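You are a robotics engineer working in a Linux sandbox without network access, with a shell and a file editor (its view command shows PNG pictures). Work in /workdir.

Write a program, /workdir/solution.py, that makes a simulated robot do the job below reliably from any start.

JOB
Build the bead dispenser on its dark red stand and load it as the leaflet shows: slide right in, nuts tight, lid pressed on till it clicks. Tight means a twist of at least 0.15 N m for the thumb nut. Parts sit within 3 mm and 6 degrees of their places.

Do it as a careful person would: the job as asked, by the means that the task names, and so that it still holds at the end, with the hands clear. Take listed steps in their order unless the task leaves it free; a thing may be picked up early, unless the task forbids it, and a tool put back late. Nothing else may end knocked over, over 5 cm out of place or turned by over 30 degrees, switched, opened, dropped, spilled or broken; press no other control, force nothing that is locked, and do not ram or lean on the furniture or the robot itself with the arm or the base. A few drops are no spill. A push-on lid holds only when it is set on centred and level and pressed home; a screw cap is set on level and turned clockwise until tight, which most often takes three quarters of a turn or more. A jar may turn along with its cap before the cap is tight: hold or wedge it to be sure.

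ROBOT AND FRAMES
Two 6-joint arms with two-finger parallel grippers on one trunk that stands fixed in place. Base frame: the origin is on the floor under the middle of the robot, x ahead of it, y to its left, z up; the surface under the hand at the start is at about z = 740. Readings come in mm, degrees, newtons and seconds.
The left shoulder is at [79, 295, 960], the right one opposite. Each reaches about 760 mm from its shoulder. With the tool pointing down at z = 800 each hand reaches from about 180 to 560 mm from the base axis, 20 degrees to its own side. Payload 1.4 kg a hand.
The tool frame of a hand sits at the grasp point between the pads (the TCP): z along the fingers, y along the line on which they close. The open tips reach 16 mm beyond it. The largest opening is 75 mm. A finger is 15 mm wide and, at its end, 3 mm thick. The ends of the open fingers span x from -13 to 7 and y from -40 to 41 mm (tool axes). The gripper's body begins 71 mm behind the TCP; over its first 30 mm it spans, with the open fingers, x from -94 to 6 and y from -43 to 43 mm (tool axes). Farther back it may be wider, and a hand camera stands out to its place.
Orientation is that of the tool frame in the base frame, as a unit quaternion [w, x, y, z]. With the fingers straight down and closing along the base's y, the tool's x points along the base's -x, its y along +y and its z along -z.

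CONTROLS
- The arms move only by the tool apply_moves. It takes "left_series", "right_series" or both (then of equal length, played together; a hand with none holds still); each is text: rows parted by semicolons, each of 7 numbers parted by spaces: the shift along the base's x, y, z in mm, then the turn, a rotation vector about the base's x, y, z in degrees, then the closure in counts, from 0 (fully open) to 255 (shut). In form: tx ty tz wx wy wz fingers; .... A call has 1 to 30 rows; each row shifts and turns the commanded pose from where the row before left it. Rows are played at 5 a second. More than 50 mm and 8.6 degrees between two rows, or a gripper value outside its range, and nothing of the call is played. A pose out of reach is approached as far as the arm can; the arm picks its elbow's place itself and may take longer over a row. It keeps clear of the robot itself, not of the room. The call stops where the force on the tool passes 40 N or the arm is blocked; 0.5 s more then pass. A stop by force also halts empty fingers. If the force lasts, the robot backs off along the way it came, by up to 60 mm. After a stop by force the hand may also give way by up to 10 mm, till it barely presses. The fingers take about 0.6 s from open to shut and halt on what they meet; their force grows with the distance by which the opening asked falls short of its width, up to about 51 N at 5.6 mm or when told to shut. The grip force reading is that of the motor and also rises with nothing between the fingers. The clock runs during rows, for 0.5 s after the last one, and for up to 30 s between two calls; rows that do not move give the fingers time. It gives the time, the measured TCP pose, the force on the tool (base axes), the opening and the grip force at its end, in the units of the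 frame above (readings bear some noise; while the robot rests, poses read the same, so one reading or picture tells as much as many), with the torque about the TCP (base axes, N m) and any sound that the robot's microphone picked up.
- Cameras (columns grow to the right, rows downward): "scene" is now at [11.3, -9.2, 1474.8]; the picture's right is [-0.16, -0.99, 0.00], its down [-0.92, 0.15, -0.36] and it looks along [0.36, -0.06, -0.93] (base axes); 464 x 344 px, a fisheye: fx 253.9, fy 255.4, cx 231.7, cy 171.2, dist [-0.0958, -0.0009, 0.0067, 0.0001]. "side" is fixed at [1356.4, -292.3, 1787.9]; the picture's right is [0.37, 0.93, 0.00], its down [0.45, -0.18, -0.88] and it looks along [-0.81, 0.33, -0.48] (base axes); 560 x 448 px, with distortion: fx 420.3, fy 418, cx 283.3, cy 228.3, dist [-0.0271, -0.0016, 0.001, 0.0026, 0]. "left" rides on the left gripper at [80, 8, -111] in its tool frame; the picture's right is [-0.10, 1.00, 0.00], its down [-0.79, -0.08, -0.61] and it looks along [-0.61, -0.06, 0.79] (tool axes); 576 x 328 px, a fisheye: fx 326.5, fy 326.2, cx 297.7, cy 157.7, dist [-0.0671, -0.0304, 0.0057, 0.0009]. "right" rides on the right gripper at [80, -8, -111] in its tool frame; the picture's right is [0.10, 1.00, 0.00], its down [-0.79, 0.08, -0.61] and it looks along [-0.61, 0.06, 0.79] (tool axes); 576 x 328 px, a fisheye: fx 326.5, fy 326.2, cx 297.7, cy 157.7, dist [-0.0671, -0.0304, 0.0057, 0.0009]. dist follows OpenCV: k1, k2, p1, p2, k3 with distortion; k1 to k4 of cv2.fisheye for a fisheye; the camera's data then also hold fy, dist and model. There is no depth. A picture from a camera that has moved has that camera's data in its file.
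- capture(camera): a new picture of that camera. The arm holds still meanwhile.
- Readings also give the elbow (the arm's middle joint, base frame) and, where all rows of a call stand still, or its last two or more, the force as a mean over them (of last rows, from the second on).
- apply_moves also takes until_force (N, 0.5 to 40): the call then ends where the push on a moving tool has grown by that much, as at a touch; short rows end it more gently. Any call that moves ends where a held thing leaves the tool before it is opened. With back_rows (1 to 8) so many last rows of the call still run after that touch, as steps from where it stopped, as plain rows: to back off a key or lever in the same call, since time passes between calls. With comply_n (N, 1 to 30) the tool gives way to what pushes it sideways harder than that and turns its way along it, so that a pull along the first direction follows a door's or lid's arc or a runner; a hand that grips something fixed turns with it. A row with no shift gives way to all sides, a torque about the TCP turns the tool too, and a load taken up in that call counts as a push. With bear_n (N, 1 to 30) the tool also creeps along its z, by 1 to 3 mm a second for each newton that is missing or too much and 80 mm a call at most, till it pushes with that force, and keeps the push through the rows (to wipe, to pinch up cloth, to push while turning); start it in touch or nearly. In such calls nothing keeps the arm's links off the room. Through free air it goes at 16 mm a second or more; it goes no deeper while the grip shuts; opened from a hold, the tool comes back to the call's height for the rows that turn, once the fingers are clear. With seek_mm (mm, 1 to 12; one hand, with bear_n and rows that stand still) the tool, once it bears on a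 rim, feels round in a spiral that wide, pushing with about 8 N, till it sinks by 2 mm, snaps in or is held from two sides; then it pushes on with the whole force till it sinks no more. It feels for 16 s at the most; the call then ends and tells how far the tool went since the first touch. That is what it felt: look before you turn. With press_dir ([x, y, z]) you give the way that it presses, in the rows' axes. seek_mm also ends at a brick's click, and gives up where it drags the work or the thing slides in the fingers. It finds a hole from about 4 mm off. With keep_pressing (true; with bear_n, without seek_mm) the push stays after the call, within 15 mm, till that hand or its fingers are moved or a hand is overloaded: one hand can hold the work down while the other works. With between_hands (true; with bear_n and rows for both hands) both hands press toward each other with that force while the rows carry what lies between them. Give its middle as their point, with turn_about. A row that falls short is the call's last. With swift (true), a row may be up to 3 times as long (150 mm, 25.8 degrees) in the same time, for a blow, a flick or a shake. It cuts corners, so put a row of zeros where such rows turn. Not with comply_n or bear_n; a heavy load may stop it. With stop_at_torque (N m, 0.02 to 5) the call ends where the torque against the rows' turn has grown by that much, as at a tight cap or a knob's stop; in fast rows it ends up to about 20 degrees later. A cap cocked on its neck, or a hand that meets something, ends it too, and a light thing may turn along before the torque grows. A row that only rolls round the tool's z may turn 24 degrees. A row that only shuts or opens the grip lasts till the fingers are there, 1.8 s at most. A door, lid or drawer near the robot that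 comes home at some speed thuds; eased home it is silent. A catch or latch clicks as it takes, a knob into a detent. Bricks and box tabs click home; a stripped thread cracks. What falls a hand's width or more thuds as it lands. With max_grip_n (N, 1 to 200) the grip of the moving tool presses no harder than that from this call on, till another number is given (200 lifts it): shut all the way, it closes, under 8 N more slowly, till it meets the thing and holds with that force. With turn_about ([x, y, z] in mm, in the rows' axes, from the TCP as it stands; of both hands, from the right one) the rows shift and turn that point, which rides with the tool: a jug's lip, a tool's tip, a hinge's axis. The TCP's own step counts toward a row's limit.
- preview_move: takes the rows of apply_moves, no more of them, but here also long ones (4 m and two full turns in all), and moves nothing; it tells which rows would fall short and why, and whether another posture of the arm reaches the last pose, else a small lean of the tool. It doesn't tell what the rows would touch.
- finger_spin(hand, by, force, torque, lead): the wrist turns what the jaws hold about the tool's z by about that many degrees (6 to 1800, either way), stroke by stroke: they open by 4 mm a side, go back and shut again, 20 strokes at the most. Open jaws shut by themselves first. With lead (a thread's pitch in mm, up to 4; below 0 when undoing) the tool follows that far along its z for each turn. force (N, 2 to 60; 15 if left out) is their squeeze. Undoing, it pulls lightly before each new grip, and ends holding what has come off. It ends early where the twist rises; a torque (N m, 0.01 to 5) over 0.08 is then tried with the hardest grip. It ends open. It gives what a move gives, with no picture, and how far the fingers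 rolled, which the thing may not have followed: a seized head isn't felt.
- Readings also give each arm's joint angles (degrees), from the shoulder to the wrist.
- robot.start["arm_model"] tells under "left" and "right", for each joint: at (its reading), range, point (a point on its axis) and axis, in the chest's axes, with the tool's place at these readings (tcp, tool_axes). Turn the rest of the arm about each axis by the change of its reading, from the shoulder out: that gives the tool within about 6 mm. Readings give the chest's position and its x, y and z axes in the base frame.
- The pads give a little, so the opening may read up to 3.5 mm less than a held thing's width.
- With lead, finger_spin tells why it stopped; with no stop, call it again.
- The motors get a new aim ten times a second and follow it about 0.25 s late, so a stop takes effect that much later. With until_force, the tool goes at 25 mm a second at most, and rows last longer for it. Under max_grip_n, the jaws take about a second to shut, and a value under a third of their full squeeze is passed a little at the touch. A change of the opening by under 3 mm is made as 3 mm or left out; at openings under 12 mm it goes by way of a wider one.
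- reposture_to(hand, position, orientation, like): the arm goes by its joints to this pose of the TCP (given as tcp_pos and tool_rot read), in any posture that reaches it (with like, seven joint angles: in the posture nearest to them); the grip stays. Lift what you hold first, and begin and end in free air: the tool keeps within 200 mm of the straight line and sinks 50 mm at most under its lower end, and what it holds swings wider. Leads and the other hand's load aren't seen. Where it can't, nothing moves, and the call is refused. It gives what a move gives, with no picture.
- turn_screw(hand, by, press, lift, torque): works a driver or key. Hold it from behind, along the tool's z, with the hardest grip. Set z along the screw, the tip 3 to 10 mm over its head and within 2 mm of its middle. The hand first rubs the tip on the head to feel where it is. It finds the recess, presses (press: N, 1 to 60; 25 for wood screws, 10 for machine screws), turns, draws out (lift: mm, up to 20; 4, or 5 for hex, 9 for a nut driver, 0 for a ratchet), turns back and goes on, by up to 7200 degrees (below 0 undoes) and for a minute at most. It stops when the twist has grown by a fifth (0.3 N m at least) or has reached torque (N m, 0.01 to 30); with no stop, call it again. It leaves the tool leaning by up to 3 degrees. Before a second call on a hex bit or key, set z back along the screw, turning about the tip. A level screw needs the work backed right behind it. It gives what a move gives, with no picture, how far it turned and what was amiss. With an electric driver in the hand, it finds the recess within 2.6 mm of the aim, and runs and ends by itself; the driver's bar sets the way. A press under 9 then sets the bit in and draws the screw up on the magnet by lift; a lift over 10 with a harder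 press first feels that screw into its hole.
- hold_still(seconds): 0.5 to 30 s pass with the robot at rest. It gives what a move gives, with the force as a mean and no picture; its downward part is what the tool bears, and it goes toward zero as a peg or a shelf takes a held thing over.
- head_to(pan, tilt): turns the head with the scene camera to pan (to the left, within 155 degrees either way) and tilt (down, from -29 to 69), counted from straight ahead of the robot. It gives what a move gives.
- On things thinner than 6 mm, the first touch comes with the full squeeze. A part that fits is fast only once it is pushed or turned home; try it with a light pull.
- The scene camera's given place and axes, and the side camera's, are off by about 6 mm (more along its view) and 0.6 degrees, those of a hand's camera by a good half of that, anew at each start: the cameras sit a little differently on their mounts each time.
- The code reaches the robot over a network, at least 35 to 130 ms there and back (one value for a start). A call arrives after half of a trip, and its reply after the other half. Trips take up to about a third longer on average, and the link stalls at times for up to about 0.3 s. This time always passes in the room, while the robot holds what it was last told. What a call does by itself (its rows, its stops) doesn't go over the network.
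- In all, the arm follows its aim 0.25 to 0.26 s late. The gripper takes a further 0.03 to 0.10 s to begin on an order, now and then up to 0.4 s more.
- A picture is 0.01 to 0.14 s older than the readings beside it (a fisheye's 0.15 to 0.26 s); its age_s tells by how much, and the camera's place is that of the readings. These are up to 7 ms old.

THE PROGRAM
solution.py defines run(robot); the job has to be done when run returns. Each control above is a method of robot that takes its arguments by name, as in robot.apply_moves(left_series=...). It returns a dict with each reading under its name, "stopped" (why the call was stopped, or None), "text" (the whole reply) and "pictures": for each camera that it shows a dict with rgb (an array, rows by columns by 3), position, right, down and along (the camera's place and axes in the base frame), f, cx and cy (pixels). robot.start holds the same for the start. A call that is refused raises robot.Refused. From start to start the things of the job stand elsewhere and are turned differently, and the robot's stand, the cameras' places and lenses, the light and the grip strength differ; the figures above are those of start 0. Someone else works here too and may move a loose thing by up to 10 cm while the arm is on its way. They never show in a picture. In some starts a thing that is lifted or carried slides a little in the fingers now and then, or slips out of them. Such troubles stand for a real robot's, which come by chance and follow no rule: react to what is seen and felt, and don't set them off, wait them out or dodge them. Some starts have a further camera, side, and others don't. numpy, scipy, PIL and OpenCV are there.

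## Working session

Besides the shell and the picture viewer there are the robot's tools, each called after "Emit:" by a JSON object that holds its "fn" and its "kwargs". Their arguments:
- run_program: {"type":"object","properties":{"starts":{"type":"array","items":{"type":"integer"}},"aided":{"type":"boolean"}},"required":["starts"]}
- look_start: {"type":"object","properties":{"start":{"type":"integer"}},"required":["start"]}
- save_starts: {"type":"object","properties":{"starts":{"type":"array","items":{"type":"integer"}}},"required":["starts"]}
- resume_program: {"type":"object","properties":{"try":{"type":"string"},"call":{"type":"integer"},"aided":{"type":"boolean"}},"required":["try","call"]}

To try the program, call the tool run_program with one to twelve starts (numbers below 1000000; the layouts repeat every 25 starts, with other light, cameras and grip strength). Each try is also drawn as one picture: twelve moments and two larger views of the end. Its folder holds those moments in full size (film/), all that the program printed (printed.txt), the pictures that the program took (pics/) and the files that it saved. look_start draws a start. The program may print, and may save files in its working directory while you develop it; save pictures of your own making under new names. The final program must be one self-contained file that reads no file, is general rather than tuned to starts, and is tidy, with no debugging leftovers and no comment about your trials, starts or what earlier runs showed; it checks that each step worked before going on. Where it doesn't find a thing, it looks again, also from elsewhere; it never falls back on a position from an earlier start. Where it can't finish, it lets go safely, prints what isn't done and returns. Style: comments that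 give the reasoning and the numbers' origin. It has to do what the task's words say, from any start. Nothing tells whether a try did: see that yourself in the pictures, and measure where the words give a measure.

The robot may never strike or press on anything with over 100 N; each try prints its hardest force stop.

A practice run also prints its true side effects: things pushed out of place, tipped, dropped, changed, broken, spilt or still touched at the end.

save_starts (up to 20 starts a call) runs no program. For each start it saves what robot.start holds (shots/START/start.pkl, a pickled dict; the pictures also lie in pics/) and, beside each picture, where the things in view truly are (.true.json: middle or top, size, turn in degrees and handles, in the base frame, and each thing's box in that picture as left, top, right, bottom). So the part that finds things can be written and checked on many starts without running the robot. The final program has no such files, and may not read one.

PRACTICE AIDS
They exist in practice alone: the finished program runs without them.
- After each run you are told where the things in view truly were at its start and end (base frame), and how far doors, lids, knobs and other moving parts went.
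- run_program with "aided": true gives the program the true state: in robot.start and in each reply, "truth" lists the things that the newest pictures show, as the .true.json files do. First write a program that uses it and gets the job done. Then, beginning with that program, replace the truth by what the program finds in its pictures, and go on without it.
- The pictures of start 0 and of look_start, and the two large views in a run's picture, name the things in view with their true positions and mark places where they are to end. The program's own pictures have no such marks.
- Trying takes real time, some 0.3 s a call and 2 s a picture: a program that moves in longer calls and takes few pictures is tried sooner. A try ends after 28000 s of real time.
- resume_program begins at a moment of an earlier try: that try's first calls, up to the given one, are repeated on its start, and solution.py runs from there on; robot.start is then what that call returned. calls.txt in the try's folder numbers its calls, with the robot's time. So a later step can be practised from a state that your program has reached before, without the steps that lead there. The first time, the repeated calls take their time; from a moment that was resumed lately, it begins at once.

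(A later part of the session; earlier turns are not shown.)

```bash
cd /workdir; cat src/c_vision.py src/d_arm.py
```

```text
# -------------------------------------------------------------------- vision

def first_hits(rays, solids):
    """Which solid each unit ray from the origin meets first (-1: none), and how far off."""
    planes = np.float32(solids.swapaxes(0, 1))
    slope = (planes[..., :3].reshape(-1, 3) @ np.float32(rays.T)).reshape(*planes.shape[:2], -1)
    t = -planes[..., 3:] / (slope + 1e-12)
    enter = (t * (slope < 0)).max(0)
    distance = np.where(enter < np.where(slope < 0, np.inf, t).min(0), enter, np.inf)
    nearest = distance.min(0)
    return np.where(np.isfinite(nearest), distance.argmin(0), -1), nearest


def sample(image, uv, how=cv2.INTER_LINEAR):
    uv = uv.astype(np.float32)
    return cv2.remap(image, uv[..., 0], uv[..., 1], how, borderMode=cv2.BORDER_REPLICATE)


class Lens:
    """The fisheye model of the head and hand cameras, in camera axes."""

    def __init__(self, picture):
        self.f = np.array([picture["f"], picture.get("fy", picture["f"])])
        self.centre = np.array([picture["cx"], picture["cy"]])
        self.k = np.r_[np.asarray(picture.get("dist", [0] * 4), float)[3::-1], 1.0]
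        self.size = np.array(picture["rgb"].shape[1::-1])

    def project(self, points):
        r = np.maximum(norm(points[..., :2]), 1e-9)
        angle = np.minimum(np.arctan2(r, points[..., 2]), 1.25)
        scale = angle * np.polyval(self.k, angle ** 2) / r
        return self.centre + self.f * points[..., :2] * scale[..., None]

    def rays(self, uv):
        xy = (uv - self.centre) / self.f
        angle = d = np.maximum(norm(xy), 1e-9)
        for _ in range(10):
            angle = np.minimum(d / np.polyval(self.k, angle ** 2), 1.3)
        return np.concatenate([xy * (np.sin(angle) / d)[..., None], np.cos(angle)[..., None]], -1)

    def coarse_rays(self):
        return self.rays(np.stack(np.meshgrid(*[np.arange(0.0, n, 4) for n in self.size]), -1))

    def shows(self, points, border=4):
        # Beyond 58 degrees off the axis the lens is dark and smeared.
        uv = self.project(points)
        return (((uv > border) & (uv < self.size - 1 - border)).all(-1)
                & (points[..., 2] > np.cos(np.radians(58)) * norm(points)))


def camera_pose(picture):
    u, _, v = np.linalg.svd(np.array([picture["right"], picture["down"], picture["along"]]).T)
    return pose(picture["position"], u @ v)


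class Fit:
    """A fitted pose, the share of the outline that was found, and its covariance."""

    def __init__(self, T, score=0.0, count=0, cov=None):
        self.T, self.score, self.count, self.cov = T, score, count, cov


class View:
    """One picture, with its camera's pose and the solids that block its sight."""

    # Brightness, red against green and blue against yellow. Colour counts for
    # more than brightness, so that shadows make weaker edges than things do.
    MIX = np.array([[0.33, 0.33, 0.33], [0.9, -0.9, 0], [-0.45, -0.45, 0.9]], np.float32)

    def __init__(self, picture, T, hand=None, opening=0.0):
        self.lens, self.T, self.hand, self.opening = Lens(picture), T, hand, opening
        rgb = cv2.GaussianBlur(picture["rgb"].astype(np.float32) / 255, (0, 0), 0.6)
        self.mixed = rgb @ self.MIX.T
        hue, saturation, value = cv2.split(cv2.cvtColor(rgb, cv2.COLOR_RGB2HSV))
        self.vivid = saturation * value / (value + 0.04)

        def tint(middle, half, pale, full):
            return ramp(np.abs(wrap(hue - middle)), half + 10, half) * ramp(self.vivid, pale, full)

        # How much each pixel looks like each colour. Hues hold under any light;
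        # glare only makes things paler. White and clear things have no map.
        self.looks = np.zeros((HAND + 1,) + hue.shape, np.float32)
        self.looks[RED] = tint(351, 13, 0.2, 0.42)
        self.looks[WOOD] = tint(38, 16, 0.12, 0.32)
        self.looks[BRASS] = tint(42, 12, 0.3, 0.5)
        self.looks[PURPLE] = tint(278, 24, 0.08, 0.26)
        # The catch cup's green has a hue near 150, that of the capsule cups near 130.
        self.looks[GREEN] = tint(150, 30, 0.2, 0.42) * ramp(hue, 122, 146)
        self.looks[DARK] = -np.log(self.mixed[..., 0] + 0.05) / 0.8

    def move_to(self, T):
        """Takes T as the camera's pose; the hand goes along."""
        if self.hand is not None:
            self.hand = T @ inv(self.T) @ self.hand
        self.T = T

    def surroundings(self, others=()):
        """Solids in camera axes, and colours, of the hand and of (shape, pose) pairs."""
        solids, colours = [np.zeros((0, FACETS + 2, 4))], []
        if self.hand is not None:
            solids.append(hand_solids(self.opening) @ inv(self.hand) @ self.T)
            colours += [HAND] * len(solids[-1])
        for shape, T in others:
            local = inv(T) @ self.T
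            _, own, own_colours = shape.seen_from(local[:3, 3])
            solids.append(own @ local)
            colours += own_colours
        return np.concatenate(solids), colours

    def scene(self, shape, T, around):
        """A shape's edges (own frame); all solids (camera axes), its own first;
        their colours, with that of the void at the end; and which are its own."""
        local = inv(T) @ self.T
        edges, solids, colours = shape.seen_from(local[:3, 3])
        own = np.arange(len(colours) + len(around[1]) + 1) < len(colours)
        return edges, np.concatenate([solids @ local, around[0]]), np.array(colours + around[1] + [NOTHING]), own

    def in_picture(self, edges, T):
        """Pixels and pixel normals of edge samples."""
        local = inv(self.T) @ T
        uv = self.lens.project(apply(local, edges[:, :3]))
        along = self.lens.project(apply(local, edges[:, :3] + 0.5 * edges[:, 3:6])) - uv
        return uv, along[:, ::-1] * [1, -1] / (norm(along)[:, None] + 1e-9)

    def visible_edges(self, shape, T, around):
        """The edge samples in sight, and the colours due on their two sides."""
        edges, solids, colours, own = self.scene(shape, T, around)
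        points = apply(inv(self.T) @ T, edges[:, :3])
        keep = self.lens.shows(points)
        edges, points = edges[keep], points[keep]
        uv, normal = self.in_picture(edges, T)
        rays = self.lens.rays(np.concatenate([uv - 0.6 * normal, uv + 0.6 * normal]))
        hit, distance = (a.reshape(2, -1) for a in first_hits(rays, solids))
        sides, covered = colours[hit], distance < norm(points) - 2.5
        # In sight: one side at least lies open, and nothing else is in front on either.
        keep = ~covered.all(0) & ~(covered & ~own[hit]).any(0) & (sides != HAND).all(0)
        keep &= (sides[0] != sides[1]) | (edges[:, 6] > 0)
        return edges[keep], sides[:, keep]

    def find_edges(self, uv, normal, sides, spread):
        """Offset along its normal, in pixels, of the likeliest edge; and its weight."""
        reach = np.ceil(2.5 * spread + 3)
        steps = np.arange(-reach, reach + 0.1, 0.5)
        grid = uv[:, None] + steps[:, None] * normal[:, None]
        along = 1.2 * (normal[:, ::-1] * [1, -1])[:, None]
        profile = sum(sample(self.mixed, grid + k * along, cv2.INTER_CUBIC) for k in (-1, 0, 1)) / 3
        strength = norm(profile[:, 6:-2] - profile[:, 2:-6])
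        strength /= 0.7 * profile[..., 0].mean(1, keepdims=True) + 0.15
        # An edge is likelier where the expected colours lie on the expected sides.
        agree = np.zeros_like(strength)
        for colour in set(sides.ravel()) - {NOTHING, WHITE, CLEAR, BRASS}:
            look = sample(self.looks[colour], grid)
            sign = (sides[1] == colour).astype(float) - (sides[0] == colour)
            agree += sign[:, None] * (look[:, 8:] - look[:, :-8])
        plain = (sides[0] == sides[1]) | np.isin(sides, (WHITE, CLEAR, BRASS)).any(0)
        agree = np.clip(2 * agree + np.where(plain, 0.7, 0.25)[:, None], 0, 1)
        steps, inner = steps[5:-5], strength[:, 1:-1]
        peak = (inner >= strength[:, :-2]) & (inner > strength[:, 2:])
        merit = peak * ramp(inner, 0.02, 0.4) ** 0.5 * agree[:, 1:-1] * np.exp(-0.5 * (steps / spread) ** 2)
        i, j = np.arange(len(uv)), merit.argmax(1)
        a, b, c = strength[i, j], strength[i, j + 1], strength[i, j + 2]
        weight = ramp(b, 0.03, 0.12) * agree[i, j + 1] * (merit[i, j] > 0)
        offset = steps[j] + 0.25 * (a - c) / np.minimum(a - 2 * b + c, -1e-6)
        return np.where(weight > 0, offset, 0), weight

    def fit(self, shape, T0, doubt, others=(), spread=4.0, centre=None):
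        """Fits a shape's outline, starting at the pose T0.

        `doubt` gives the standard deviations of T0 along and about the base
        axes (turning about `centre`), or its covariance; `spread` is the likely
        error in pixels.
        """
        centre = T0[:3, 3] if centre is None else centre
        around, prior = self.surroundings(others), np.linalg.inv(doubt if np.ndim(doubt) > 1 else np.diag(np.square(doubt)))
        x, T = np.zeros(6), T0
        spreads = [s for s in (16, 11, 8, 5.5, 4, 3, 2) if s <= spread] + [1.5, 1.2, 1.0]
        for k, s in enumerate(spreads):
            if k % 3 == 0 or k == len(spreads) - 1:
                edges, sides = self.visible_edges(shape, T, around)
            if len(edges) < 8:
                return Fit(T0)
            uv, normal = self.in_picture(edges, T)
            offset, weight = self.find_edges(uv, normal, sides, s)
            points, to_camera = apply(T, edges[:, :3]), inv(self.T)
            moves = [np.broadcast_to(a, points.shape) for a in np.eye(3)]
            moves += [np.cross(np.radians(a), points - centre - x[:3]) for a in np.eye(3)]
            J = np.stack([((self.lens.project(apply(to_camera, points + 0.01 * m)) - uv) * normal).sum(1)
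                          for m in moves], 1) / 0.01
            step = np.zeros(6)
            for k in range(5):
                # Cauchy weights let stray edges fade; a sample is good to about s pixels.
                w = weight / (1 + ((offset - J @ step) / ((0.5 if k else 2) * s)) ** 2) / s ** 2
                H = J.T @ (J * w[:, None]) + prior
                step = np.linalg.solve(H, J.T @ (w * offset) - prior @ x)
            x = x + step
            T = twist(x, centre) @ T0
        score = (weight * (np.abs(offset - J @ step) < 0.9)).mean()
        return Fit(T, score, len(edges), np.linalg.inv(H))

    def fit_around(self, shape, T0, doubt, shifts, others=(), spread=4.0, centre=None):
        """The best of the fits that start `shifts` mm to either side across the line of sight."""
        best = Fit(T0)
        for a, b in sorted(itertools.product(shifts, shifts), key=norm):
            start = shifted(T0, self.T[:3, :2] @ [a, b])
            found = self.fit(shape, start, doubt, others, spread, centre)
            if found.score * found.count ** 0.5 > 1.03 * best.score * best.count ** 0.5:
                best = found
            if best.score > 0.8:
                break
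        return best

    def colour_match(self, shape, T, colour, others=()):
        """How much the shape's visible area looks like `colour`, how much the band
        around it does, and which share of the area is in sight."""
        edges, solids, colours, own = self.scene(shape, T, self.surroundings(others))
        uv = self.lens.project(apply(inv(self.T) @ T, edges[:, :3]))
        low, high = uv.min(0), uv.max(0)
        pad = 0.12 * (high - low).max() + 2
        grid = np.stack(np.meshgrid(*np.linspace(low - pad, high + pad, 26).T), -1)
        rays = self.lens.rays(grid.reshape(-1, 2))
        alone = first_hits(rays, solids[own[:-1]])[0]
        hit, shown = first_hits(rays, solids)[0], self.lens.shows(rays, 1)
        look = sample(self.looks[colour], grid).ravel()
        inside = shown & own[hit] & (colours[hit] == colour)
        outside = shown & (alone < 0) & ~np.isin(colours[hit], (colour, HAND))
        return (look[inside].sum() / max(inside.sum(), 1), look[outside].sum() / max(outside.sum(), 1),
                inside.sum() / max((colours[alone] == colour).sum(), 1))

    def expected(self, others):
        """The colour that known things give every fourth pixel; HAND also beyond the lens's rim."""
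        solids, colours = self.surroundings(others)
        rays = self.lens.coarse_rays()
        hit = np.array([first_hits(row, solids)[0] for row in rays])
        return np.where(self.lens.shows(rays, 1), np.array(colours + [NOTHING])[hit], HAND)

    def at(self, image, points, shrunk=1):
        """One of the view's images, read where the points show."""
        return sample(image, self.lens.project(apply(inv(self.T), points))[None] / shrunk)[0]

    def on_level(self, uv, z):
        """Where the pixels' rays meet the level z."""
        rays = self.lens.rays(np.asarray(uv, float)) @ self.T[:3, :3].T
        return self.T[:3, 3] + rays * ((z - self.T[2, 3]) / np.minimum(rays[..., 2:], -1e-3))


# ---------------------------------------------------------------------- arms

class Stuck(Exception):
    """A step can't be finished."""


class Lost(Exception):
    """A part isn't where it was thought to be: moved, missed or dropped."""

    def __init__(self, part, why):
        super().__init__(f"{part.kind}: {why}")
        self.part = part


def between(side, A, B, step, straight=True):
    """Hand poses from A (left out) to B, on a straight line or by the joints.

    They lie at most `step` mm apart, and turn by a degree per 4.5 mm of that.
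    """
    d, qa, qb = difference(B, A), joints(side, A), joints(side, B)
    n = 1
    for _ in range(6):
        poses = [nudged(A, d * t) if straight else forward(side, qa + (qb - qa) * t) for t in np.linspace(0, 1, n + 1)]
        steps = np.array([difference(b, a) for a, b in zip(poses, poses[1:])])
        excess = max(norm(steps[:, :3]).max() / step, norm(steps[:, 3:]).max() / min(8, step / 4.5))
        if excess <= 1:
            break
        n = int(np.ceil(n * excess))
    return poses[1:]


def closure_for(opening):
    return int(round(np.clip(255 * (1 - opening / 75), 0, 255)))


class Arm:
    """One arm: what it was told, what it reads and where the hand truly is.

    The true hand follows from the readings by six joint offsets and a shift of
    the arm's base, which are fitted to sightings of the stand, and by the play
    in the first joint. That leaves about 1 mm; the last picture corrects it.
    """

    # Spread of the offsets (degrees) and of the shift (mm), and the play to either side.
    SPREAD, PLAY = np.array([1.2, 0.6, 0.6, 2, 2, 3, 16, 14, 4]), 0.12
    # The controller keeps these balls around the hand off these prisms, the core of the
    # robot's beam and the feet of its arms; fitted to the answers of preview_move.
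    BODY = [(5, 0, 0, 125, 425, 0, 840), (60, 300, 0, 0, 0, 45, 960), (60, -300, 0, 0, 0, 45, 960)]
    GUARD = np.array([(-8, 0, -10, 50), (-55, 0, -45, 92), (-44, 0, -143, 128)])

    def __init__(self, robot, side):
        self.robot, self.side = robot, side
        self.errors, self.sightings = np.zeros(9), []
        self.slop, self.swing = 0.0, None   # the first joint's place in its play, and its reading
        self.take(robot.start)
        self.aim, self.closure = self.read, 0
        self.bias = np.zeros(6)             # added to commands, against friction and sag
        self.local = np.eye(4)              # the last picture's correction
        self.anchored = False               # whether that comes from the stand
        self.lens = Lens(robot.start["pictures"][side])
        self.nominal = inv(self.read) @ camera_pose(robot.start["pictures"][side])
        self.mount = self.nominal           # the camera's true pose in the hand frame
        self.held = None                    # the part in hand
        self.grasp = np.eye(4)              # its pose there
        self.view = None                    # the last view from this hand

    def take(self, reply, passed=()):
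        """Notes a reply's readings; the hand got there through the poses `passed`."""
        w, x, y, z = reply[self.side + "_tool_rot"]
        R = Rotation.from_quat([x, y, z, w]).as_matrix()
        self.read = pose(reply[self.side + "_tcp_pos"], R) @ PINCH
        self.opening = reply[self.side + "_opening"]
        self.reply = reply
        for swing in joints(self.side, np.array([*passed, self.read]))[:, 0]:
            if self.swing is not None:
                self.slop = np.clip(self.slop - 0.5 * (swing - self.swing), -self.PLAY, self.PLAY)
            self.swing = swing

    def angles(self):
        return joints(self.side, self.read) + [self.slop, 0, 0, 0, 0, 0]

    def model(self, q, errors=None):
        errors = self.errors if errors is None else errors
        return shifted(forward(self.side, q + errors[:6]), errors[6:])

    @property
    def hand(self):
        return self.local @ self.model(self.angles())

    def learn(self, q, hand, fit):
        """Adds a sighting: at the joint angles q, `fit` to the stand put the hand here."""
        # Each counts as good to 1 mm and 0.25 degrees at best, taken at the stand.
        weight = np.linalg.cholesky(np.linalg.inv(fit.cov + np.diag([1, 1, 1, 0.06, 0.06, 0.06]))).T
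        self.sightings.append((q, inv(hand) @ fit.T, fit.T, weight))

        def misfits(errors):
            found = [w @ difference(self.model(q, errors) @ seen, stand) for q, seen, stand, w in self.sightings]
            return np.concatenate([errors / self.SPREAD] + [e / (1 + e @ e / 16) ** 0.25 for e in found])

        self.errors = least_squares(misfits, self.errors, max_nfev=4).x

    def seen_at(self, hand):
        """Takes the hand's true pose from a picture; a held part goes along."""
        self.local = hand @ inv(self.model(self.angles()))
        if self.held:
            self.held.T = hand @ self.grasp

    def unbiased(self, T):
        """The reading at which the true hand is at T."""
        T = shifted(inv(self.local) @ T, -self.errors[6:])
        return forward(self.side, joints(self.side, T) - self.errors[:6])

    def slack(self, T):
        """Degrees left to the nearest joint limit at the true hand poses T.

        The elbow is straight at 14 degrees. Within 10 degrees of that, friction
        reads as tens of newtons, so this counts as the limit; and the bend
        counts by a third, as the last degrees add next to no reach. The robot's
        own body is a limit too, with 3 mm of room for a degree.
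        """
        q = joints(self.side, shifted(T, -self.errors[6:])) - self.errors[:6]
        room = (gaps(apply(T, self.GUARD[:, :3]), self.BODY, table=False) - self.GUARD[:, 3]).min(-1)
        return np.minimum(np.minimum(q - JOINT_LOW, JOINT_HIGH - q).min(-1), np.minimum(q[..., 2] - 24, room) / 3)

    def play(self, aims, **options):
        """Plays one row per commanded pose. Returns why it was stopped, or None."""
        for first in range(0, len(aims), 30):
            rows, part = [], aims[first:first + 30]
            for aim in part:
                step = difference(aim @ inv(PINCH), self.aim @ inv(PINCH))
                rows.append(" ".join(f"{v:.3f}" for v in step) + f" {self.closure}")
                self.aim = aim
            reply = self.robot.apply_moves(**{self.side + "_series": "; ".join(rows)}, **options)
            # A row that falls short is the call's last, too.
            stopped = reply["stopped"] or ("out of reach" if "out of reach" in reply["text"] else "")
            self.take(reply, [T for T in part if not stopped and norm(T[:3, 3] - self.aim[:3, 3]) > 8])
            if stopped:
                # After a stop the command is where the hand has got to.
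                self.aim = self.read
            if self.held and ("left the tool" in stopped or self.opening < GRIPS[self.held.kind][1] - 7):
                raise Lost(self.unhand(), "it slipped out of the fingers")
            if stopped:
                return stopped
        return None

    def resync(self, share):
        """Moves the command, as it is remembered, toward the readings.

        The robot's own command shifts where a row falls short, and creeps by
        tenths of a millimetre a call. In free air the hand rests near it.
        """
        self.aim = nudged(self.aim, share * difference(self.read, self.aim))

    def unhand(self):
        """Notes that the hand is empty, and gives the part that it held."""
        part, part.T = self.held, self.hand @ self.grasp
        self.held, self.grasp, self.bias = None, np.eye(4), np.zeros(6)
        return part

    def go(self, *poses, step=12.0, **options):
        """Moves the true hand through poses on straight lines."""
        aims = [self.aim]
        for T in poses:
            aim = nudged(self.unbiased(T) @ self.grasp, self.bias) @ inv(self.grasp)
            aims += between(self.side, aims[-1], aim, step)
        return self.play(aims[1:], **options)

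    def settle(self, T, within=0.6, lever=0.0, tries=6):
        """Corrects until the readings put the hand at T, or gives up. Errors are
        taken at the held part, if any; `lever` is how far from there, in mm, a
        turn about the vertical still matters.

        Friction scatters each stop by about 0.5 mm (1 mm in height), so only a
        part of each error is fed back.
        """
        for _ in range(tries):
            error = difference(T @ self.grasp, self.hand @ self.grasp)
            if np.hypot(norm(error[:2]), lever * np.radians(error[5])) < within and abs(error[2]) < 2 * within:
                return True
            self.bias = np.clip(self.bias + 0.6 * error, -6, 6)
            self.go(T)
        return False

    def jaws(self, opening, **options):
        """Sets the opening and waits for the fingers."""
        self.closure = closure_for(opening)
        return self.play([self.aim] * 2, **options)

    def picture(self):
        """A view from the hand, placed where the hand is thought to be."""
        # A picture is up to 0.26 s old, so the hand rests a little longer first.
        time.sleep(0.25)
        picture = self.robot.capture(camera=self.side)["pictures"][self.side]
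        self.read = camera_pose(picture) @ inv(self.nominal)
        self.view = View(picture, self.hand @ self.mount, self.hand, self.opening)
        self.seen_at(self.hand)
        return self.view
```

```bash
cd /workdir; cat src/e_plan.py src/f_cell.py
```

```text
# ------------------------------------------------------------------ planning
# Obstacles are upright prisms with rounded corners that stand on the table:
# rows of x, y, yaw, half length, half width, corner radius and top. The hand
# is a set of balls: rows of x, y, z and radius in the hand frame.

def prism(T, x=0.0, y=0.0, half=(0.0, 0.0), corner=0.0, top=0.0):
    p = apply(T, [x, y, top])
    return [p[0], p[1], yaw_of(T), *half, corner, p[2]]


def hand_balls(side, opening):
    # Fingers: x and z from the TCP, and half the thickness there.
    finger = np.array([(5, 12.5, 2), (0, 14, 2), (4, 0, 3), (-10, 0, 3), (3, -11, 4), (-19, -11, 4),
                       (1, -22, 6), (-14, -22, 6), (-28, -22, 6), (-3, -42, 10), (-26, -42, 10),
                       (-50, -44, 10), (-3, -62, 10), (-68, -54, 10), (-85, -60, 10)], float)
    balls = [(x, s * (opening / 2 + r), z, r) for x, z, r in finger for s in (1, -1)]
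    balls += [(x, y, z, 10) for x in (-84, -57, -30, -4) for y in (-36, 0, 36) for z in (-80, -115)]
    # The camera, its stalk and the wrist get a few mm more than their size.
    balls += [(83, 8 * SIDE[side], -115, 22), (55, 0, -125, 18), (25, 0, -130, 18), (-44, 0, -166, 55)]
    return np.array(balls) - [0, 0, PINCH[2, 3], 0]


def gaps(points, prisms, table=True):
    """Distance of each point to the nearest prism or the table."""
    nearest = points[..., 2] - TABLE if table else np.full(points.shape[:-1], 999.0)
    for x, y, yaw, a, b, corner, top in prisms:
        c, s = np.cos(np.radians(yaw)), np.sin(np.radians(yaw))
        dx, dy = points[..., 0] - x, points[..., 1] - y
        u, v = np.abs(c * dx + s * dy) - a, np.abs(c * dy - s * dx) - b
        beside = np.hypot(np.maximum(u, 0), np.maximum(v, 0)) + np.minimum(np.maximum(u, v), 0) - corner
        above = points[..., 2] - top
        nearest = np.minimum(nearest, np.where((beside > 0) & (above > 0), np.hypot(beside, above),
                                               np.maximum(beside, above)))
    return nearest


def clearance(hands, balls, prisms):
    """The least gap, for each hand pose, between its balls and the obstacles."""
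    return (gaps(apply(hands, balls[:, :3]), prisms) - balls[:, 3]).min(-1)


def tip_depth(lean):
    """How far the fingertips reach below the pinch point."""
    c, s = np.cos(np.radians(lean)), np.sin(np.radians(lean))
    return np.maximum(8 * c - 5 * np.minimum(s, 0), 6 * c + 7 * s)


def way_up(arm, T, z):
    """Poses from T up to the height z, drawn in only as far as the reach demands."""
    inward = -upright([0, 0, 0], bearing(arm.side, T[:3, 3]))[:3, 0]
    poses, pull = [T], 0.0
    for rise in np.arange(10, z - T[2, 3] + 10, 10):
        pulls = pull + np.arange(0, 12, 2)
        options = pose(T[:3, 3] + rise * UP + np.outer(pulls, inward), T[:3, :3])
        k = np.argmax(np.minimum(arm.slack(options), 3))
        poses.append(options[k])
        pull = pulls[k]
    return poses


def route(arm, start, goal, balls, prisms, lowest=0):
    """The lowest way that keeps clear, as closely spaced poses; else the clearest."""
    best, ends = None, np.array([start, goal])
    at_ends = np.minimum(clearance(ends, balls, prisms), 25) - 3
    for z in [TABLE + height for height in (0, 70, 110, 150, 190, 230, 280) if height >= lowest]:
        up, down = way_up(arm, start, z), way_up(arm, goal, z)
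        path = np.array(up + between(arm.side, up[-1], down[-1], 12, straight=False) + down[-2::-1])
        # 25 mm allow for lag and cut corners; near the ends less has to do.
        away = norm(path[:, None, :3, 3] - ends[:, :3, 3])
        need = np.minimum((at_ends + 0.25 * away).min(1), 25)
        spare = np.minimum(clearance(path, balls, prisms) - need, 10 * arm.slack(path)).min()
        if spare >= 0:
            return path
        if best is None or spare > best[0]:
            best = spare, path
    return best[1]


# Every part is gripped on something round, so the hand may come from any side.
# Per kind: where that lies along the part's x, its width, and the height on the
# part that the fingertips have to stay above.
GRIPS = {"slide": (56.5, 15.8, 21.4), "cover": (0, 35.6, 6.0), "nut": (0, 21.7, 1.0),
         "cup": (0, 44.0, 7.5), "tube": (0, 40.0, 63.5), "bead": (0, 20.0, 2.5), "lid": (0, 41.5, 0.5)}
# Leaning outward reaches farther; leaning back keeps the camera off the robot's beam.
YAWS, LEANS = np.arange(0, 360, 5), np.arange(-25, 51, 5)
HOVER = 40.0


def levelled(kind, T):
    """A part's pose without its tilt, unless that is more than a fit's error of 4 degrees."""
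    return T if tilt_of(T) > 4 and kind != "bead" else upright(T[:3, 3], yaw_of(T))


def grip_pose(kind, T, yaw, lean):
    """The hand that grips a part at T; `yaw` and `lean` count in the part's frame."""
    x, _, floor = GRIPS[kind]
    height = floor + 1.5 + tip_depth(np.clip(lean, -50, 50))
    return T @ hand_at([x, 0, 0] + np.multiply.outer(height, UP), yaw, lean)


def grip_costs(arm, kind, T, prisms, clutter=(), spare=7.0, leans=LEANS):
    """A cost for each of YAWS by `leans`; infinite where the hand can't get there.

    The jaws are open by `spare` mm a side. Little lean, room at the joints and
    room around the hand all count in a grip's favour.
    """
    hands = grip_pose(kind, T, YAWS[:, None], leans)
    room = np.minimum(arm.slack(hands), arm.slack(shifted(hands, HOVER * UP)))
    ok = room > 1
    near = [p for p in prisms if gaps(T[:3, 3], [p], table=False) < 240]
    balls = hand_balls(arm.side, GRIPS[kind][1] + 2 * spare)
    hands, room, tips = hands[ok], room[ok], balls[:, 2] > -35
    points = apply(hands, balls[:, :3])
    # On an upright part the grip's height already keeps the fingertips off the table.
    height = points[..., 2] - TABLE + tips * (9 if tilt_of(T) < 4 else 1)
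    gap = (np.minimum(gaps(points, near, table=False), height) - balls[:, 3]).min(-1)
    loose = (gaps(points[:, tips], clutter, table=False) - balls[tips, 3]).min(-1)
    cost = np.full(ok.shape, np.inf)
    cost[ok] = (np.where(gap > 0.5, 4 * ramp(gap, 8, 0), np.inf) + 4 * ramp(loose, 5, -3)
                + (180 - tilt_of(hands)) / 10 + (hands[:, 2, 0] > 0.04)
                + 3 * ramp(room, 12, 3.5) + 30 * ramp(room, 3.5, 1))
    return cost


# ------------------------------------------------------------- the workplace

ROUND = ("nut", "cup", "tube", "bead", "lid")


def area_grid(pitch):
    """Table points in the stand's frame: the bench in front of the leaflets."""
    x, y = np.meshgrid(np.arange(-460, 581, pitch), np.arange(-360, 161, pitch))
    return np.stack([x, y, 0 * x], -1).astype(float)


class Part:
    def __init__(self, kind, T):
        self.kind, self.shape, self.T, self.done = kind, SHAPES[kind], T, False

    def prisms(self):
        T = self.T
        if self.kind == "slide":
            return [prism(T, half=(67.4, 16.9), top=21.4), prism(T, 56.5, corner=8, top=37)]
        if self.kind == "cover":
            return [prism(T, half=(58, 40), top=6), prism(T, corner=17.5, top=20.7)]
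        if self.kind == "rest":
            return [prism(T, half=(75, 25), top=12)]
        r, top = {"nut": (11, 14), "cup": (22, 18.6), "tube": (20, 82), "bead": (10, 20), "lid": (21, 13)}[self.kind]
        return [prism(T, corner=r, top=top)]

    def balls(self):
        """Balls, in the part's frame, that cover its underside."""
        if self.kind == "slide":
            return np.array([(x, y, 5, 5) for x in np.linspace(-64, 64, 7) for y in (-13, 13)])
        if self.kind == "cover":
            return np.array([(x, y, 3, 3) for x in np.linspace(-56, 56, 5) for y in (-38, 0, 38)])
        r = GRIPS[self.kind][1] / 2 - 4
        return np.c_[circle(r, 4, n=6)[:, :3], np.full(6, 4)]


class Cell:
    """The two arms, the stand and the parts, as far as they are known."""

    def __init__(self, robot):
        self.robot = robot
        self.arms = {side: Arm(robot, side) for side in SIDE}
        self.stand, self.stand_shape = None, stand_shape()
        self.parts = []
        self.bare = np.zeros(area_grid(8).size // 3)    # 1: bare table, -1: clutter, 0: not seen

    def on_stand(self, x, y, z, yaw=0.0):
        return self.stand @ upright([x, y, z], yaw)

    def block(self):
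        return prism(self.stand, half=(59.8, 39.8), top=BLOCK_TOP)

    def board(self):
        return prism(self.stand, y=-29, half=(75, 78.8), top=BOARD_TOP)

    def obstacles(self, *but):
        # The robot's own beam, 8 mm larger than the head camera shows it.
        S, found = self.stand, [prism(np.eye(4), half=(180, 423), top=888)]
        if S is None:
            return found
        found += [self.block(), self.board(), prism(S, 34, -41.5, (13.5, 11.5), top=30)]
        found += [prism(S, x, y, corner=3, top=STUD_TOP) for x, y in STUDS]
        # The leaflets and a tray of samples stand in a row behind the stand.
        found += [prism(S, 250, 210, (350, 30), top=275), prism(S, -210, 245, (110, 100), top=85)]
        held = [arm.held for arm in self.arms.values()]
        for part in self.parts:
            if part not in but and part not in held:
                found += part.prisms()
        return found

    def clutter(self, point, within=75):
        """Things near a point that the fingers should rather not touch: the ring and
        whatever else was seen, taken to be as high as a capsule cup."""
        cells = apply(self.stand, area_grid(8).reshape(-1, 3)[self.bare < 0])
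        cells = cells[norm(cells[:, :2] - point[:2]) < within]
        return [prism(self.stand, *RING, corner=25, top=RING_TOP)] + [prism(pose(c), corner=3, top=28) for c in cells]

    def others(self, *but):
        """Shapes and poses of all that may hide something from a camera, the stand first."""
        return [(self.stand_shape, self.stand)] + [(p.shape, p.T) for p in self.parts if p not in but and p.shape]

    # ------------------------------------------------------------ moving about

    def balls(self, arm):
        """The hand, opened as it is or is about to be, and what it holds."""
        balls = hand_balls(arm.side, max(arm.opening, 75 * (1 - arm.closure / 255)))
        if arm.held:
            own = arm.held.balls()
            balls = np.vstack([balls, np.c_[apply(arm.grasp, own[:, :3]), own[:, 3]]])
        return balls

    def travel(self, arm, goal):
        """Takes the hand to a pose in free air, with the other arm out of the way."""
        for other in self.arms.values():
            if other is not arm:
                self.park(other)
        return self.follow(arm, goal)

    def follow(self, arm, goal):
        """Tells whether the hand got to `goal`; if it doesn't at once, it tries higher ways."""
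        for lowest in (0, 110, 230):
            far = difference(goal, arm.hand)
            if norm(far[:3]) > 220 or norm(far[3:]) > 32:
                arm.local, arm.anchored = np.eye(4), False
            arm.bias = np.zeros(6)
            path = route(arm, arm.hand, goal, self.balls(arm), self.obstacles(), lowest)
            # Three of the path's steps to a row, but a gentle start and end.
            n = len(path)
            chosen = sorted({1, 2, *range(4, n - 3, 3), n - 3, n - 2, n - 1} & set(range(n)))
            stopped = arm.go(*path[chosen], step=40)
            # Friction and sag leave a hand up to 5 mm and 4 degrees behind.
            lag = difference(arm.aim, arm.read)
            if not stopped and norm(lag[:3]) < 8 and norm(lag[3:]) < 4.5:
                arm.resync(0.4)
                return True
            print("LAG", lag, stopped)  # DEV
            if not stopped:
                # It may press on something, so it backs off.
                arm.go(*path[:-8:-1])
                arm.resync(1)
        return False

    def park(self, arm):
        s = SIDE[arm.side]
        place = shoulder(arm.side) + [130, 225 * s, 40]
        if norm(arm.hand[:3, 3] - place) > 30:
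            self.follow(arm, hand_at(place, 60 * s, 0))

    # --------------------------------------------------------------- calibration

    def measure_mount(self, arm, views):
        """Places the camera in the hand by the outline of the fingers."""
        doubt, information, total = [4, 4, 4, 0.3, 0.3, 0.3], np.zeros((6, 6)), np.zeros(6)
        for view in views:
            view.T, view.hand = arm.nominal, None
            fit = view.fit_around(finger_shape(view.opening), np.eye(4), doubt, (-4, 0, 4), spread=8)
            if fit.score > 0.5:
                weight = np.linalg.inv(fit.cov)
                information += weight
                total += weight @ difference(fit.T, np.eye(4))
        if not information.any():
            return False
        arm.mount = inv(nudged(np.eye(4), np.linalg.solve(information, total))) @ arm.nominal
        return True

    def anchor(self, arm, view, q, learn=False):
        """Sets a view right by the stand, as far as that is in sight."""
        shape, others, centre = self.stand_shape, self.others()[1:], view.hand[:3, 3]
        if not arm.sightings:
            fit = view.fit_around(shape, self.stand, [12, 12, 8, 3, 3, 4], (-16, 0, 16), others, 11)
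        elif arm.anchored:
            fit = view.fit(shape, self.stand, [1.2, 1.2, 1, 0.3, 0.3, 0.3], others, 4, centre)
        else:
            doubt = np.array([2, 2, 2, 0.6, 0.6, 0.6]) * (2 if len(arm.sightings) < 3 else 1)
            fit = view.fit(shape, self.stand, doubt, others, 8, centre)
        view.anchor = fit  # DEV
        if fit.count < (12 if arm.anchored else 40) or fit.score < (0.4 if arm.anchored and fit.count > 50 else 0.55):
            return
        if learn and fit.count >= 40:
            fit = view.fit(shape, fit.T, [9, 9, 9, 4, 4, 4], others, 2)
        view.move_to(self.stand @ inv(fit.T) @ view.T)
        if learn and fit.count >= 40:
            arm.learn(q, view.hand, Fit(self.stand, cov=fit.cov))
        arm.anchored = True

    def look(self, arm, learn=False):
        """A view from the hand, as true as the stand in it can make it."""
        view = arm.picture()
        self.anchor(arm, view, arm.angles(), learn)
        arm.seen_at(view.hand)
        return view

    def viewpoint(self, arm, target, distance, elevation, turn=0.0):
        """A hand pose within reach whose camera looks at `target`, or None.

        The camera looks down by `elevation`, and `turn` degrees to the left of
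        the way from the shoulder. The fingers hide the middle of the picture's
        far half, so the target is put 10 degrees to the near side of its axis.
        """
        yaw = bearing(arm.side, target) + turn
        T = hand_at([0, 0, 0], yaw, 90 - elevation - 37.7 + 10)
        sight = upright([0, 0, 0], yaw)[:3, :3] @ rot([0, elevation, 0]) @ [distance, 0, 0]
        T = shifted(T, target - sight - (T @ arm.mount)[:3, 3])
        free = clearance(T[None], hand_balls(arm.side, 75), self.obstacles())[0] > 30
        return T if free and arm.slack(T) > 4 else None

    def sight(self, arm, hand):
        """Anchors the arm on its way to the pose `hand`.

        A leaning hand's camera looks over the stand rather than at it. So it
        looks from a little farther back or with less lean, but from as near to
        that pose as will show 130 samples of the stand's outline.
        """
        changes = np.array(list(itertools.product((0, -50, -100, -150), (0, -60, 60), (0, 40, -30), (0, 13, 26))), float)
        level = rot((yaw_of(hand @ upright([0, 0, 0], 90)) + 90) * UP)
        options = pose(hand[:3, 3] + changes[:, :3] @ level.T, rot(np.outer(changes[:, 3], level[:, 1])) @ hand[:3, :3])
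        fine = (arm.slack(options) > 3) & (clearance(options, self.balls(arm), self.obstacles()) > 20)
        costs, best, view = norm(changes * [0.2, 0.2, 0.2, 0.9]), (0.0, hand), arm.view
        for k in sorted(np.flatnonzero(fine), key=lambda k: costs[k]):
            if 130 - costs[k] > best[0]:
                view.hand, view.T, view.opening = options[k], options[k] @ arm.mount, arm.opening
                around = view.surroundings([(arm.held.shape, options[k] @ arm.grasp)] if arm.held else [])
                merit = min(len(view.visible_edges(self.stand_shape, self.stand, around)[0]), 130) - costs[k]
                best = max(best, (merit, options[k]), key=lambda option: option[0])
        print("  sight", round(best[0]), difference(best[1], hand))  # DEV
        self.travel(arm, best[1])
        return self.look(arm, learn=True)

    def calibrate(self, arm):
        """Looks at the stand from three sides, each time with another opening."""
        target, views = apply(self.stand, [0, -15, 45]), []
        choices = [(280, 50), (320, 42), (380, 35), (450, 32), (530, 28), (620, 26)]
        for turn, opening in ((0, 75), (40, 50), (-40, 30)):
            spots = (self.viewpoint(arm, target, d, e, turn * share) for d, e in choices for share in (1, 0.6))
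            spot = next((T for T in spots if T is not None), None)
            if spot is not None:
                arm.closure = closure_for(opening)
                self.travel(arm, spot)
                views.append((arm.picture(), arm.angles()))
        self.measure_mount(arm, [view for view, _ in views])
        for view, q in views:
            view.hand, arm.anchored = arm.model(q), False
            view.T = view.hand @ arm.mount
            self.anchor(arm, view, q, learn=True)
        arm.local, arm.anchored = np.eye(4), False
        return bool(arm.sightings)

    def find_stand(self, view):
        """The best fit of the stand to any dark red patch of about its size."""
        _, _, stats, middles = cv2.connectedComponentsWithStats((view.looks[RED] > 0.5).astype(np.uint8))
        best = Fit(None)
        for stat, middle in zip(stats[1:], middles[1:]):
            p = view.on_level(middle, TABLE + 50)
            area = stat[4] * (norm(p - view.T[:3, 3]) / view.lens.f[0]) ** 2
            if 2500 < area < 25000 and norm(p[:2]) < 950 and p[0] > 100:
                for yaw in range(-180, 1, 20):
                    fit = view.fit(self.stand_shape, upright([p[0], p[1], TABLE], yaw), [20, 20, 3, 0.3, 0.3, 15])
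                    if fit.count > 60 and fit.score > best.score:
                        best = fit
        return best
```

```bash
cd /workdir; cat src/h_handle.py
```

```text
# ---------------------------------------------------------- picking and placing

Plan = collections.namedtuple("Plan", "cost arm yaw lean goal", defaults=(np.inf, None, 0, 0, None))

# Squeeze in N: gentle on the thin cup and the beads, else all that the fingers
# have, since the slide hangs 56 mm off its knob and the lid has to be pressed.
SQUEEZE = {"cup": 25, "bead": 25}
# Leaning more than this, the camera would touch the table when the tube is stood up.
MOST_LEAN = 65


def cheapest(take, put, turns):
    """Least cost, and the indices of turn, yaw and lean, of one grip that serves
    two places, where the part is turned by one of `turns` steps of YAWS."""
    total = np.array([take + np.roll(put, -turn, 0) for turn in turns])
    return total.min(), *np.unravel_index(total.argmin(), total.shape)


class Handler(Finder):

    def __init__(self, robot):
        super().__init__(robot)
        self.failures = []      # arm, place and hand yaw of each grip that went wrong

    def costs(self, arm, part, T, spare):
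        """The costs of the grips on a part at T; the camera should see it past all else."""
        prisms = self.obstacles(part)
        sight = apply(grip_pose(part.kind, T, YAWS[:, None], LEANS), np.outer(np.linspace(0.3, 0.7, 5), arm.mount[:3, 3]))
        hidden = ramp(gaps(sight, prisms, table=False).min(-1), 15, 0)
        # From 30 degrees of lean on, the tube's foot is below the picture.
        blind = (part.kind == "tube") * ramp(LEANS, 30, 50)
        return grip_costs(arm, part.kind, T, prisms, self.clutter(T[:3, 3]), spare) + 6 * hidden + 3 * blind

    def take_costs(self, arm, part):
        """What each grip costs where the part lies; one that failed is tried from another side."""
        cost = self.costs(arm, part, part.T, 7)
        for other, place, yaw in self.failures:
            if other is arm and norm(place - part.T[:3, 3]) < 30:
                cost += 4 * ramp(np.abs(wrap(yaw_of(part.T) + YAWS - yaw)), 50, 10)[:, None]
        return cost

    def plan(self, part, goals):
        """The cheapest way to take a part to one of the poses `goals` in one grip."""
        best = Plan()
        for arm in self.arms.values():
            take = self.take_costs(arm, part)
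            for goal in goals if np.isfinite(take).any() else ():
                put = self.costs(arm, part, goal, 4)
                cost, k, i, j = cheapest(take, put, range(len(YAWS)) if part.kind in ROUND else [0])
                plan = Plan(cost, arm, YAWS[i], LEANS[j], goal @ upright([0, 0, 0], YAWS[k]))
                if part.kind == "bead":
                    # A ball may be picked up with one lean and let go with another.
                    (i, j), (k, m) = (np.unravel_index(c.argmin(), c.shape) for c in (take, put))
                    turn = grip_pose("bead", goal, YAWS[k], LEANS[m]) @ inv(grip_pose("bead", np.eye(4), YAWS[i], LEANS[j]))
                    plan = Plan(take.min() + put.min(), arm, YAWS[i], LEANS[j],
                                twist(np.r_[0, 0, 0, rotvec(turn[:3, :3])], apply(goal, BEAD * UP)) @ pose(goal[:3, 3]))
                best = min(best, plan, key=lambda p: p.cost)
        return best

    def free_spots(self, part):
        """Places for a part's grip point on bare table, with the room around each."""
        grid = area_grid(8)
        points = apply(self.stand, grid.reshape(-1, 3))
        room = 8 * cv2.distanceTransform(np.uint8(self.bare >= 0).reshape(grid.shape[:2]), cv2.DIST_L2, 3).ravel()
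        room = np.minimum(room, gaps(points + UP, self.obstacles(part), table=False))
        # The bench's front edge is 360 mm from the stand; nothing is put within 100 mm of it.
        room[(self.bare <= 0) | (grid[..., 1].ravel() < -260) | (points[:, 0] < 200)] = 0
        merit = np.minimum(room, 90) - 0.15 * np.abs(points[:, 1]) - 0.15 * np.abs(points[:, 0] - 380)
        merit[room < 35] = -np.inf
        for _ in range(10):
            if np.isfinite(merit.max()):
                yield points[merit.argmax()]
                merit[norm(points - points[merit.argmax()]) < 70] = -np.inf

    def plan_aside(self, part, goals):
        """The way to a free spot on the table from which one of `goals` can be reached."""
        best, prisms, steps = Plan(), self.obstacles(part), np.arange(len(YAWS))
        takes = {arm: self.take_costs(arm, part) for arm in self.arms.values()}
        puts = {arm: np.min([self.costs(arm, part, goal, 4) for goal in goals], 0) for arm in self.arms.values()}
        for spot in self.free_spots(part):
            poses = upright(spot, YAWS) @ pose([-GRIPS[part.kind][0], 0, 0])
            here = {arm: grip_costs(arm, part.kind, poses[0], prisms) for arm in self.arms.values()}
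            onward = np.min([[cheapest(puts[arm], here[arm], [k])[0] for k in steps] for arm in here], 0)
            if part.kind in ROUND:
                onward[:] = onward.min()
            balls = part.balls()
            room = (gaps(apply(poses, balls[:, :3]), prisms + self.clutter(spot, 170), table=False) - balls[:, 3]).min(1)
            onward += np.where(room > 10, 2 * ramp(room, 40, 10), np.inf)
            for arm, k in itertools.product(here, steps):
                cost, _, i, j = cheapest(takes[arm], here[arm], [k])
                best = min(best, Plan(cost + onward[k], arm, YAWS[i], LEANS[j], poses[k]), key=lambda p: p.cost)
        return best

    # ------------------------------------------------------------------ picking

    def refit(self, arm, part, doubt=None, shifts=(0,)):
        """Fits a resting part in a new picture; `doubt` is the last fit's covariance.

        The stand isn't used here. That way the pictures taken on the way down
        share one frame, and together they tell how far off the part is.
        """
        view, others = arm.picture(), self.others(part)
        turn = 0.01 if part.kind in ROUND else 5
        if doubt is None:
            flat = tilt_of(part.T) < 4 and part.T[2, 3] < TABLE + 15
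            doubt = np.diag(np.square([5, 5, 4 if part.kind == "bead" else 2, 0.4, 0.4, turn] if flat else [5, 5, 4, 4, 4, 5]))
        doubt = doubt + np.diag(np.square([0.4, 0.4, 0.3, 0.1, 0.1, turn / 50]))
        fit = view.fit_around(part.shape, part.T, doubt, shifts, others, 8 if len(shifts) > 1 else 5.5)
        like = likeness(view, part.kind, fit, others)[0]
        print("  refit", round(fit.score, 2), round(like, 2), fit.count, difference(fit.T, part.T))  # DEV
        # The search is good to a few mm, so a fit far from there has to be a clear one.
        if like < 0.25 or fit.score < (0.5 if norm(difference(fit.T, part.T)[:3]) > 10 else 0.35) or fit.count < 15:
            return None
        part.T = fit.T
        return fit.cov

    def take(self, part, plan):
        """Grips a resting part, lifts it and measures how it sits in the hand."""
        arm, (x, width, _) = plan.arm, GRIPS[part.kind]
        print("TAKE", part.kind, arm.side, round(plan.cost, 1), plan.lean, plan.yaw, part.T[:3, 3])  # DEV

        def grip(above):
            return shifted(grip_pose(part.kind, levelled(part.kind, part.T), plan.yaw, plan.lean), above * UP)

        def missed(why):
            self.failures.append((arm, part.T[:3, 3], yaw_of(part.T) + plan.yaw))
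            arm.jaws(width + 14)
            arm.go(way_up(arm, arm.hand, grip(HOVER)[2, 3])[-1])
            arm.resync(1)
            return Lost(part, why)

        arm.closure = closure_for(width + 14)
        for _ in range(3):
            if not self.travel(arm, grip(HOVER)):
                raise missed("the hand can't get there")
            before = part.T
            doubt = self.refit(arm, part, None, (-9, 0, 9))
            if doubt is None:
                raise missed("it isn't where it was")
            if norm(difference(part.T, before)[:3]) < 6:
                break
        for above in (15, 0):
            stopped = arm.go(grip(above))
            if not above and not stopped:
                arm.settle(grip(0), 0.8, tries=3)
            if stopped or norm(difference(arm.hand, grip(above))[:3]) > (9 if above else 4):
                raise missed("the hand can't get down to it")
            nearer = self.refit(arm, part, doubt)
            doubt = doubt if nearer is None else nearer
        arm.settle(grip(0), 1.2, tries=2)
        arm.jaws(0, max_grip_n=SQUEEZE.get(part.kind, 200))
        print("  closed", arm.opening, difference(arm.hand, grip(0))[:3])  # DEV
        # The pads give, so the opening reads up to 3.5 mm short.
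        if not -4.5 < arm.opening - width < 2:
            raise missed("the fingers didn't close on it")
        grasp = inv(arm.hand) @ part.T
        arm.held, arm.grasp = part, shifted(grasp, [0, -apply(grasp, [x, 0, 0])[1], 0])
        arm.go(shifted(arm.hand, HOVER * UP))
        self.check_grasp(arm, self.look(arm))

    def check_grasp(self, arm, view):
        """Fits the held part in the picture and updates its pose in the hand.

        The fingers hide its flanks, so its size tells little about its distance;
        that stays as it was measured on the table, unless it has slid.
        """
        part, centre = arm.held, view.hand[:3, 3]
        others, along = self.others(part), (centre - view.T[:3, 3]) / norm(centre - view.T[:3, 3])
        tilt, turn = (0.01 if part.kind == "bead" else 1.5), (0.01 if part.kind in ROUND else 2)
        doubt = np.diag(np.square([1.5, 1.5, 1.5, tilt, tilt, turn]))
        doubt[:3, :3] -= (1.5 ** 2 - 0.15 ** 2) * np.outer(along, along)
        fit = view.fit(part.shape, part.T, doubt, others, 5.5, centre)
        if fit.score < 0.4:
            wide = view.fit_around(part.shape, part.T, [3, 3, 3, 3 * tilt, 3 * tilt, 2 * turn], (-8, -4, 0, 4, 8), others, 8, centre)
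            print("   WIDE", round(fit.score, 2), round(wide.score, 2), difference(wide.T, part.T))  # DEV
            fit = wide if wide.score > fit.score + 0.15 else fit
        print("   held", round(fit.score, 2), fit.count, difference(fit.T, part.T), "anchor", round(view.anchor.score, 2), view.anchor.count)  # DEV
        if fit.score > 0.3 and fit.count >= 15:
            part.T, arm.grasp = fit.T, inv(view.hand) @ fit.T

    def fetch(self, kind, goals):
        """Picks up a part so that it can go to one of `goals`; gives the arm and that goal."""
        for _ in range(6):
            loose = [p for p in self.parts if p.kind == kind and not p.done]
            if all(tilt_of(p.T) > 30 for p in loose):
                self.stand_up(loose[0])
                continue
            loose = [p for p in loose if tilt_of(p.T) <= 30]
            plan, part = min(((self.plan(p, goals), p) for p in loose), key=lambda option: option[0].cost)
            detour, other = min(((self.plan_aside(p, goals), p) for p in loose), key=lambda option: option[0].cost)
            # Setting a part down on the way has to be worth a second grip.
            if plan.cost < detour.cost + 4:
                self.take(part, plan)
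                return plan.arm, plan.goal
            if not detour.arm:
                break
            self.set_aside(other, detour)
        raise Stuck(f"no hand can take the {kind} to its place")

    # ------------------------------------------------------------------ placing

    def carry(self, arm, T, step=6.0, **options):
        """Moves the held part straight to T; gives how far from there it got."""
        arm.go(T @ inv(arm.grasp), step=step, **options)
        return difference(arm.hand @ arm.grasp, T)

    def lower(self, arm, T, lag=6.5):
        """Sends the held part down to T in steps of 2 mm; gives the last step's pose.

        It ends at a click, at a push of 24 N, or where the part stays `lag` mm
        behind: friction accounts for 2 mm of that, and each further mm is a push
        of 0.7 N with the arm stretched out and of 2 N with it bent. The push would
        drive a leaning hand outward and tip it, so each step steers it back.
        """
        arm.bias[2], top = 0, difference(arm.hand @ arm.grasp, T)[2]
        for above in np.linspace(top, 0, 2 + int(abs(top) / 2))[1:]:
            error = self.carry(arm, shifted(T, above * UP))
            print("     low", round(above, 1), error, arm.reply[arm.side + "_force"])  # DEV
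            if error[2] > lag or "snap" in arm.reply["text"] or arm.reply[arm.side + "_force"][2] > 24:
                break
            arm.bias = np.clip(arm.bias - error * [0.6, 0.6, 0, 0.4, 0.4, 0.4], -lag, lag)
        return shifted(T, above * UP)

    def let_go(self, arm):
        """Stops pushing, opens and rises clear of the part.

        It opens by 4 mm a side, but by 10 on top of the tube, where there is room.
        """
        arm.play(between(arm.side, arm.aim, arm.read, 12))
        part = arm.unhand()
        arm.jaws(GRIPS[part.kind][1] + (20 if part.kind in ("tube", "lid") else 8))
        arm.go(way_up(arm, arm.hand, arm.hand[2, 3] + HOVER)[-1])

    def set_down(self, arm, T):
        for _ in range(3):
            if self.travel(arm, shifted(T, HOVER * UP) @ inv(arm.grasp)):
                break
            self.bare[norm(apply(self.stand, area_grid(8).reshape(-1, 3)) - T[:3, 3]) < 50] = -1
            T = self.spot_for(arm)
        self.check_grasp(arm, self.look(arm))
        # A descending hand stops 1 to 2 mm short, and the table's height is known to 2 mm.
        self.carry(arm, shifted(T, -3 * UP))
        part = arm.held
        self.let_go(arm)
        part.T = upright([*part.T[:2, 3], TABLE], yaw_of(part.T) if part.kind not in ROUND else 0)

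    def spot_for(self, arm):
        """The free spot and turn at which the hand can best set down what it holds.

        That is upright if the grip allows it, and as far above the table as the hand then needs.
        """
        (x, width, _), balls, options = GRIPS[arm.held.kind], self.balls(arm), []
        rest = pose([-x, 0, 0]) if 180 - tilt_of(arm.grasp) < MOST_LEAN + 5 else pose(width / 2 * UP, arm.held.T[:3, :3])
        lowest = (apply(rest @ inv(arm.grasp), balls[:, :3])[:, 2] - balls[:, 3])[balls[:, 2] < -35].min()
        for spot in self.free_spots(arm.held):
            poses = upright(spot + max(0, 5 - lowest) * UP, YAWS) @ rest
            hands = poses @ inv(arm.grasp)
            room = (gaps(apply(hands, balls[:, :3]), self.obstacles(), table=False) - balls[:, 3]).min(1)
            room = np.minimum(room, 3 * arm.slack(hands))
            options.append((room.max(), poses[room.argmax()]))
        if not options:
            raise Stuck("there is no free spot on the table")
        return max(options, key=lambda option: option[0])[1]

    def put_back(self, arm):
        """Sets the held part down on the table, and gives it."""
        part = arm.held
        arm.go(way_up(arm, arm.hand, arm.hand[2, 3] + HOVER)[-1])
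        self.set_down(arm, self.spot_for(arm))
        return part

    def stand_up(self, part):
        """Takes a part that lies on its side, and swings the hand until it is upright.

        Where no such grip is within reach, it is laid down nearer by for the next try.
        """
        leans, plan = np.arange(-140, 141, 5), Plan()
        # The farther the hand leans at the end, the higher it has to let go of a nut.
        ends = np.where((leans >= 10 - MOST_LEAN) & (leans <= MOST_LEAN), np.abs(leans) / 7, 30)
        for arm in self.arms.values():
            cost = ends + grip_costs(arm, part.kind, part.T, self.obstacles(part), self.clutter(part.T[:3, 3]), 7, leans)
            i, j = np.unravel_index(cost.argmin(), cost.shape)
            plan = min(plan, Plan(cost[i, j], arm, YAWS[i], leans[j]), key=lambda p: p.cost)
        if not plan.arm:
            raise Stuck(f"the {part.kind} lies on its side where no hand can take it")
        self.take(part, plan)
        self.look_again(self.put_back(plan.arm))

    def set_aside(self, part, plan):
        print("ASIDE", plan.goal[:3, 3])  # DEV
        self.take(part, plan)
        self.set_down(plan.arm, plan.goal)

    def bring(self, arm, T):
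        """Takes the held part to 10 mm above T, and anchors the arm on the way."""
        self.sight(arm, shifted(T, 10 * UP) @ inv(arm.grasp))
        self.check_grasp(arm, arm.view)
        self.follow(arm, shifted(T, 10 * UP) @ inv(arm.grasp))
        self.check_grasp(arm, self.look(arm))

    def line_up(self, arm, T, lever=0.0):
        """Holds the part at T, as truly as the pictures can tell."""
        for _ in range(3):
            arm.go(T @ inv(arm.grasp))
            arm.settle(T @ inv(arm.grasp), 0.6, lever, 4)
            self.check_grasp(arm, self.look(arm))
            error = difference(arm.held.T, T)
            print("  line", error, self.true_error(arm.held))  # DEV
            if norm(error[:2]) + lever * np.radians(abs(error[5])) < 1 and abs(error[2]) < 2:
                return
```

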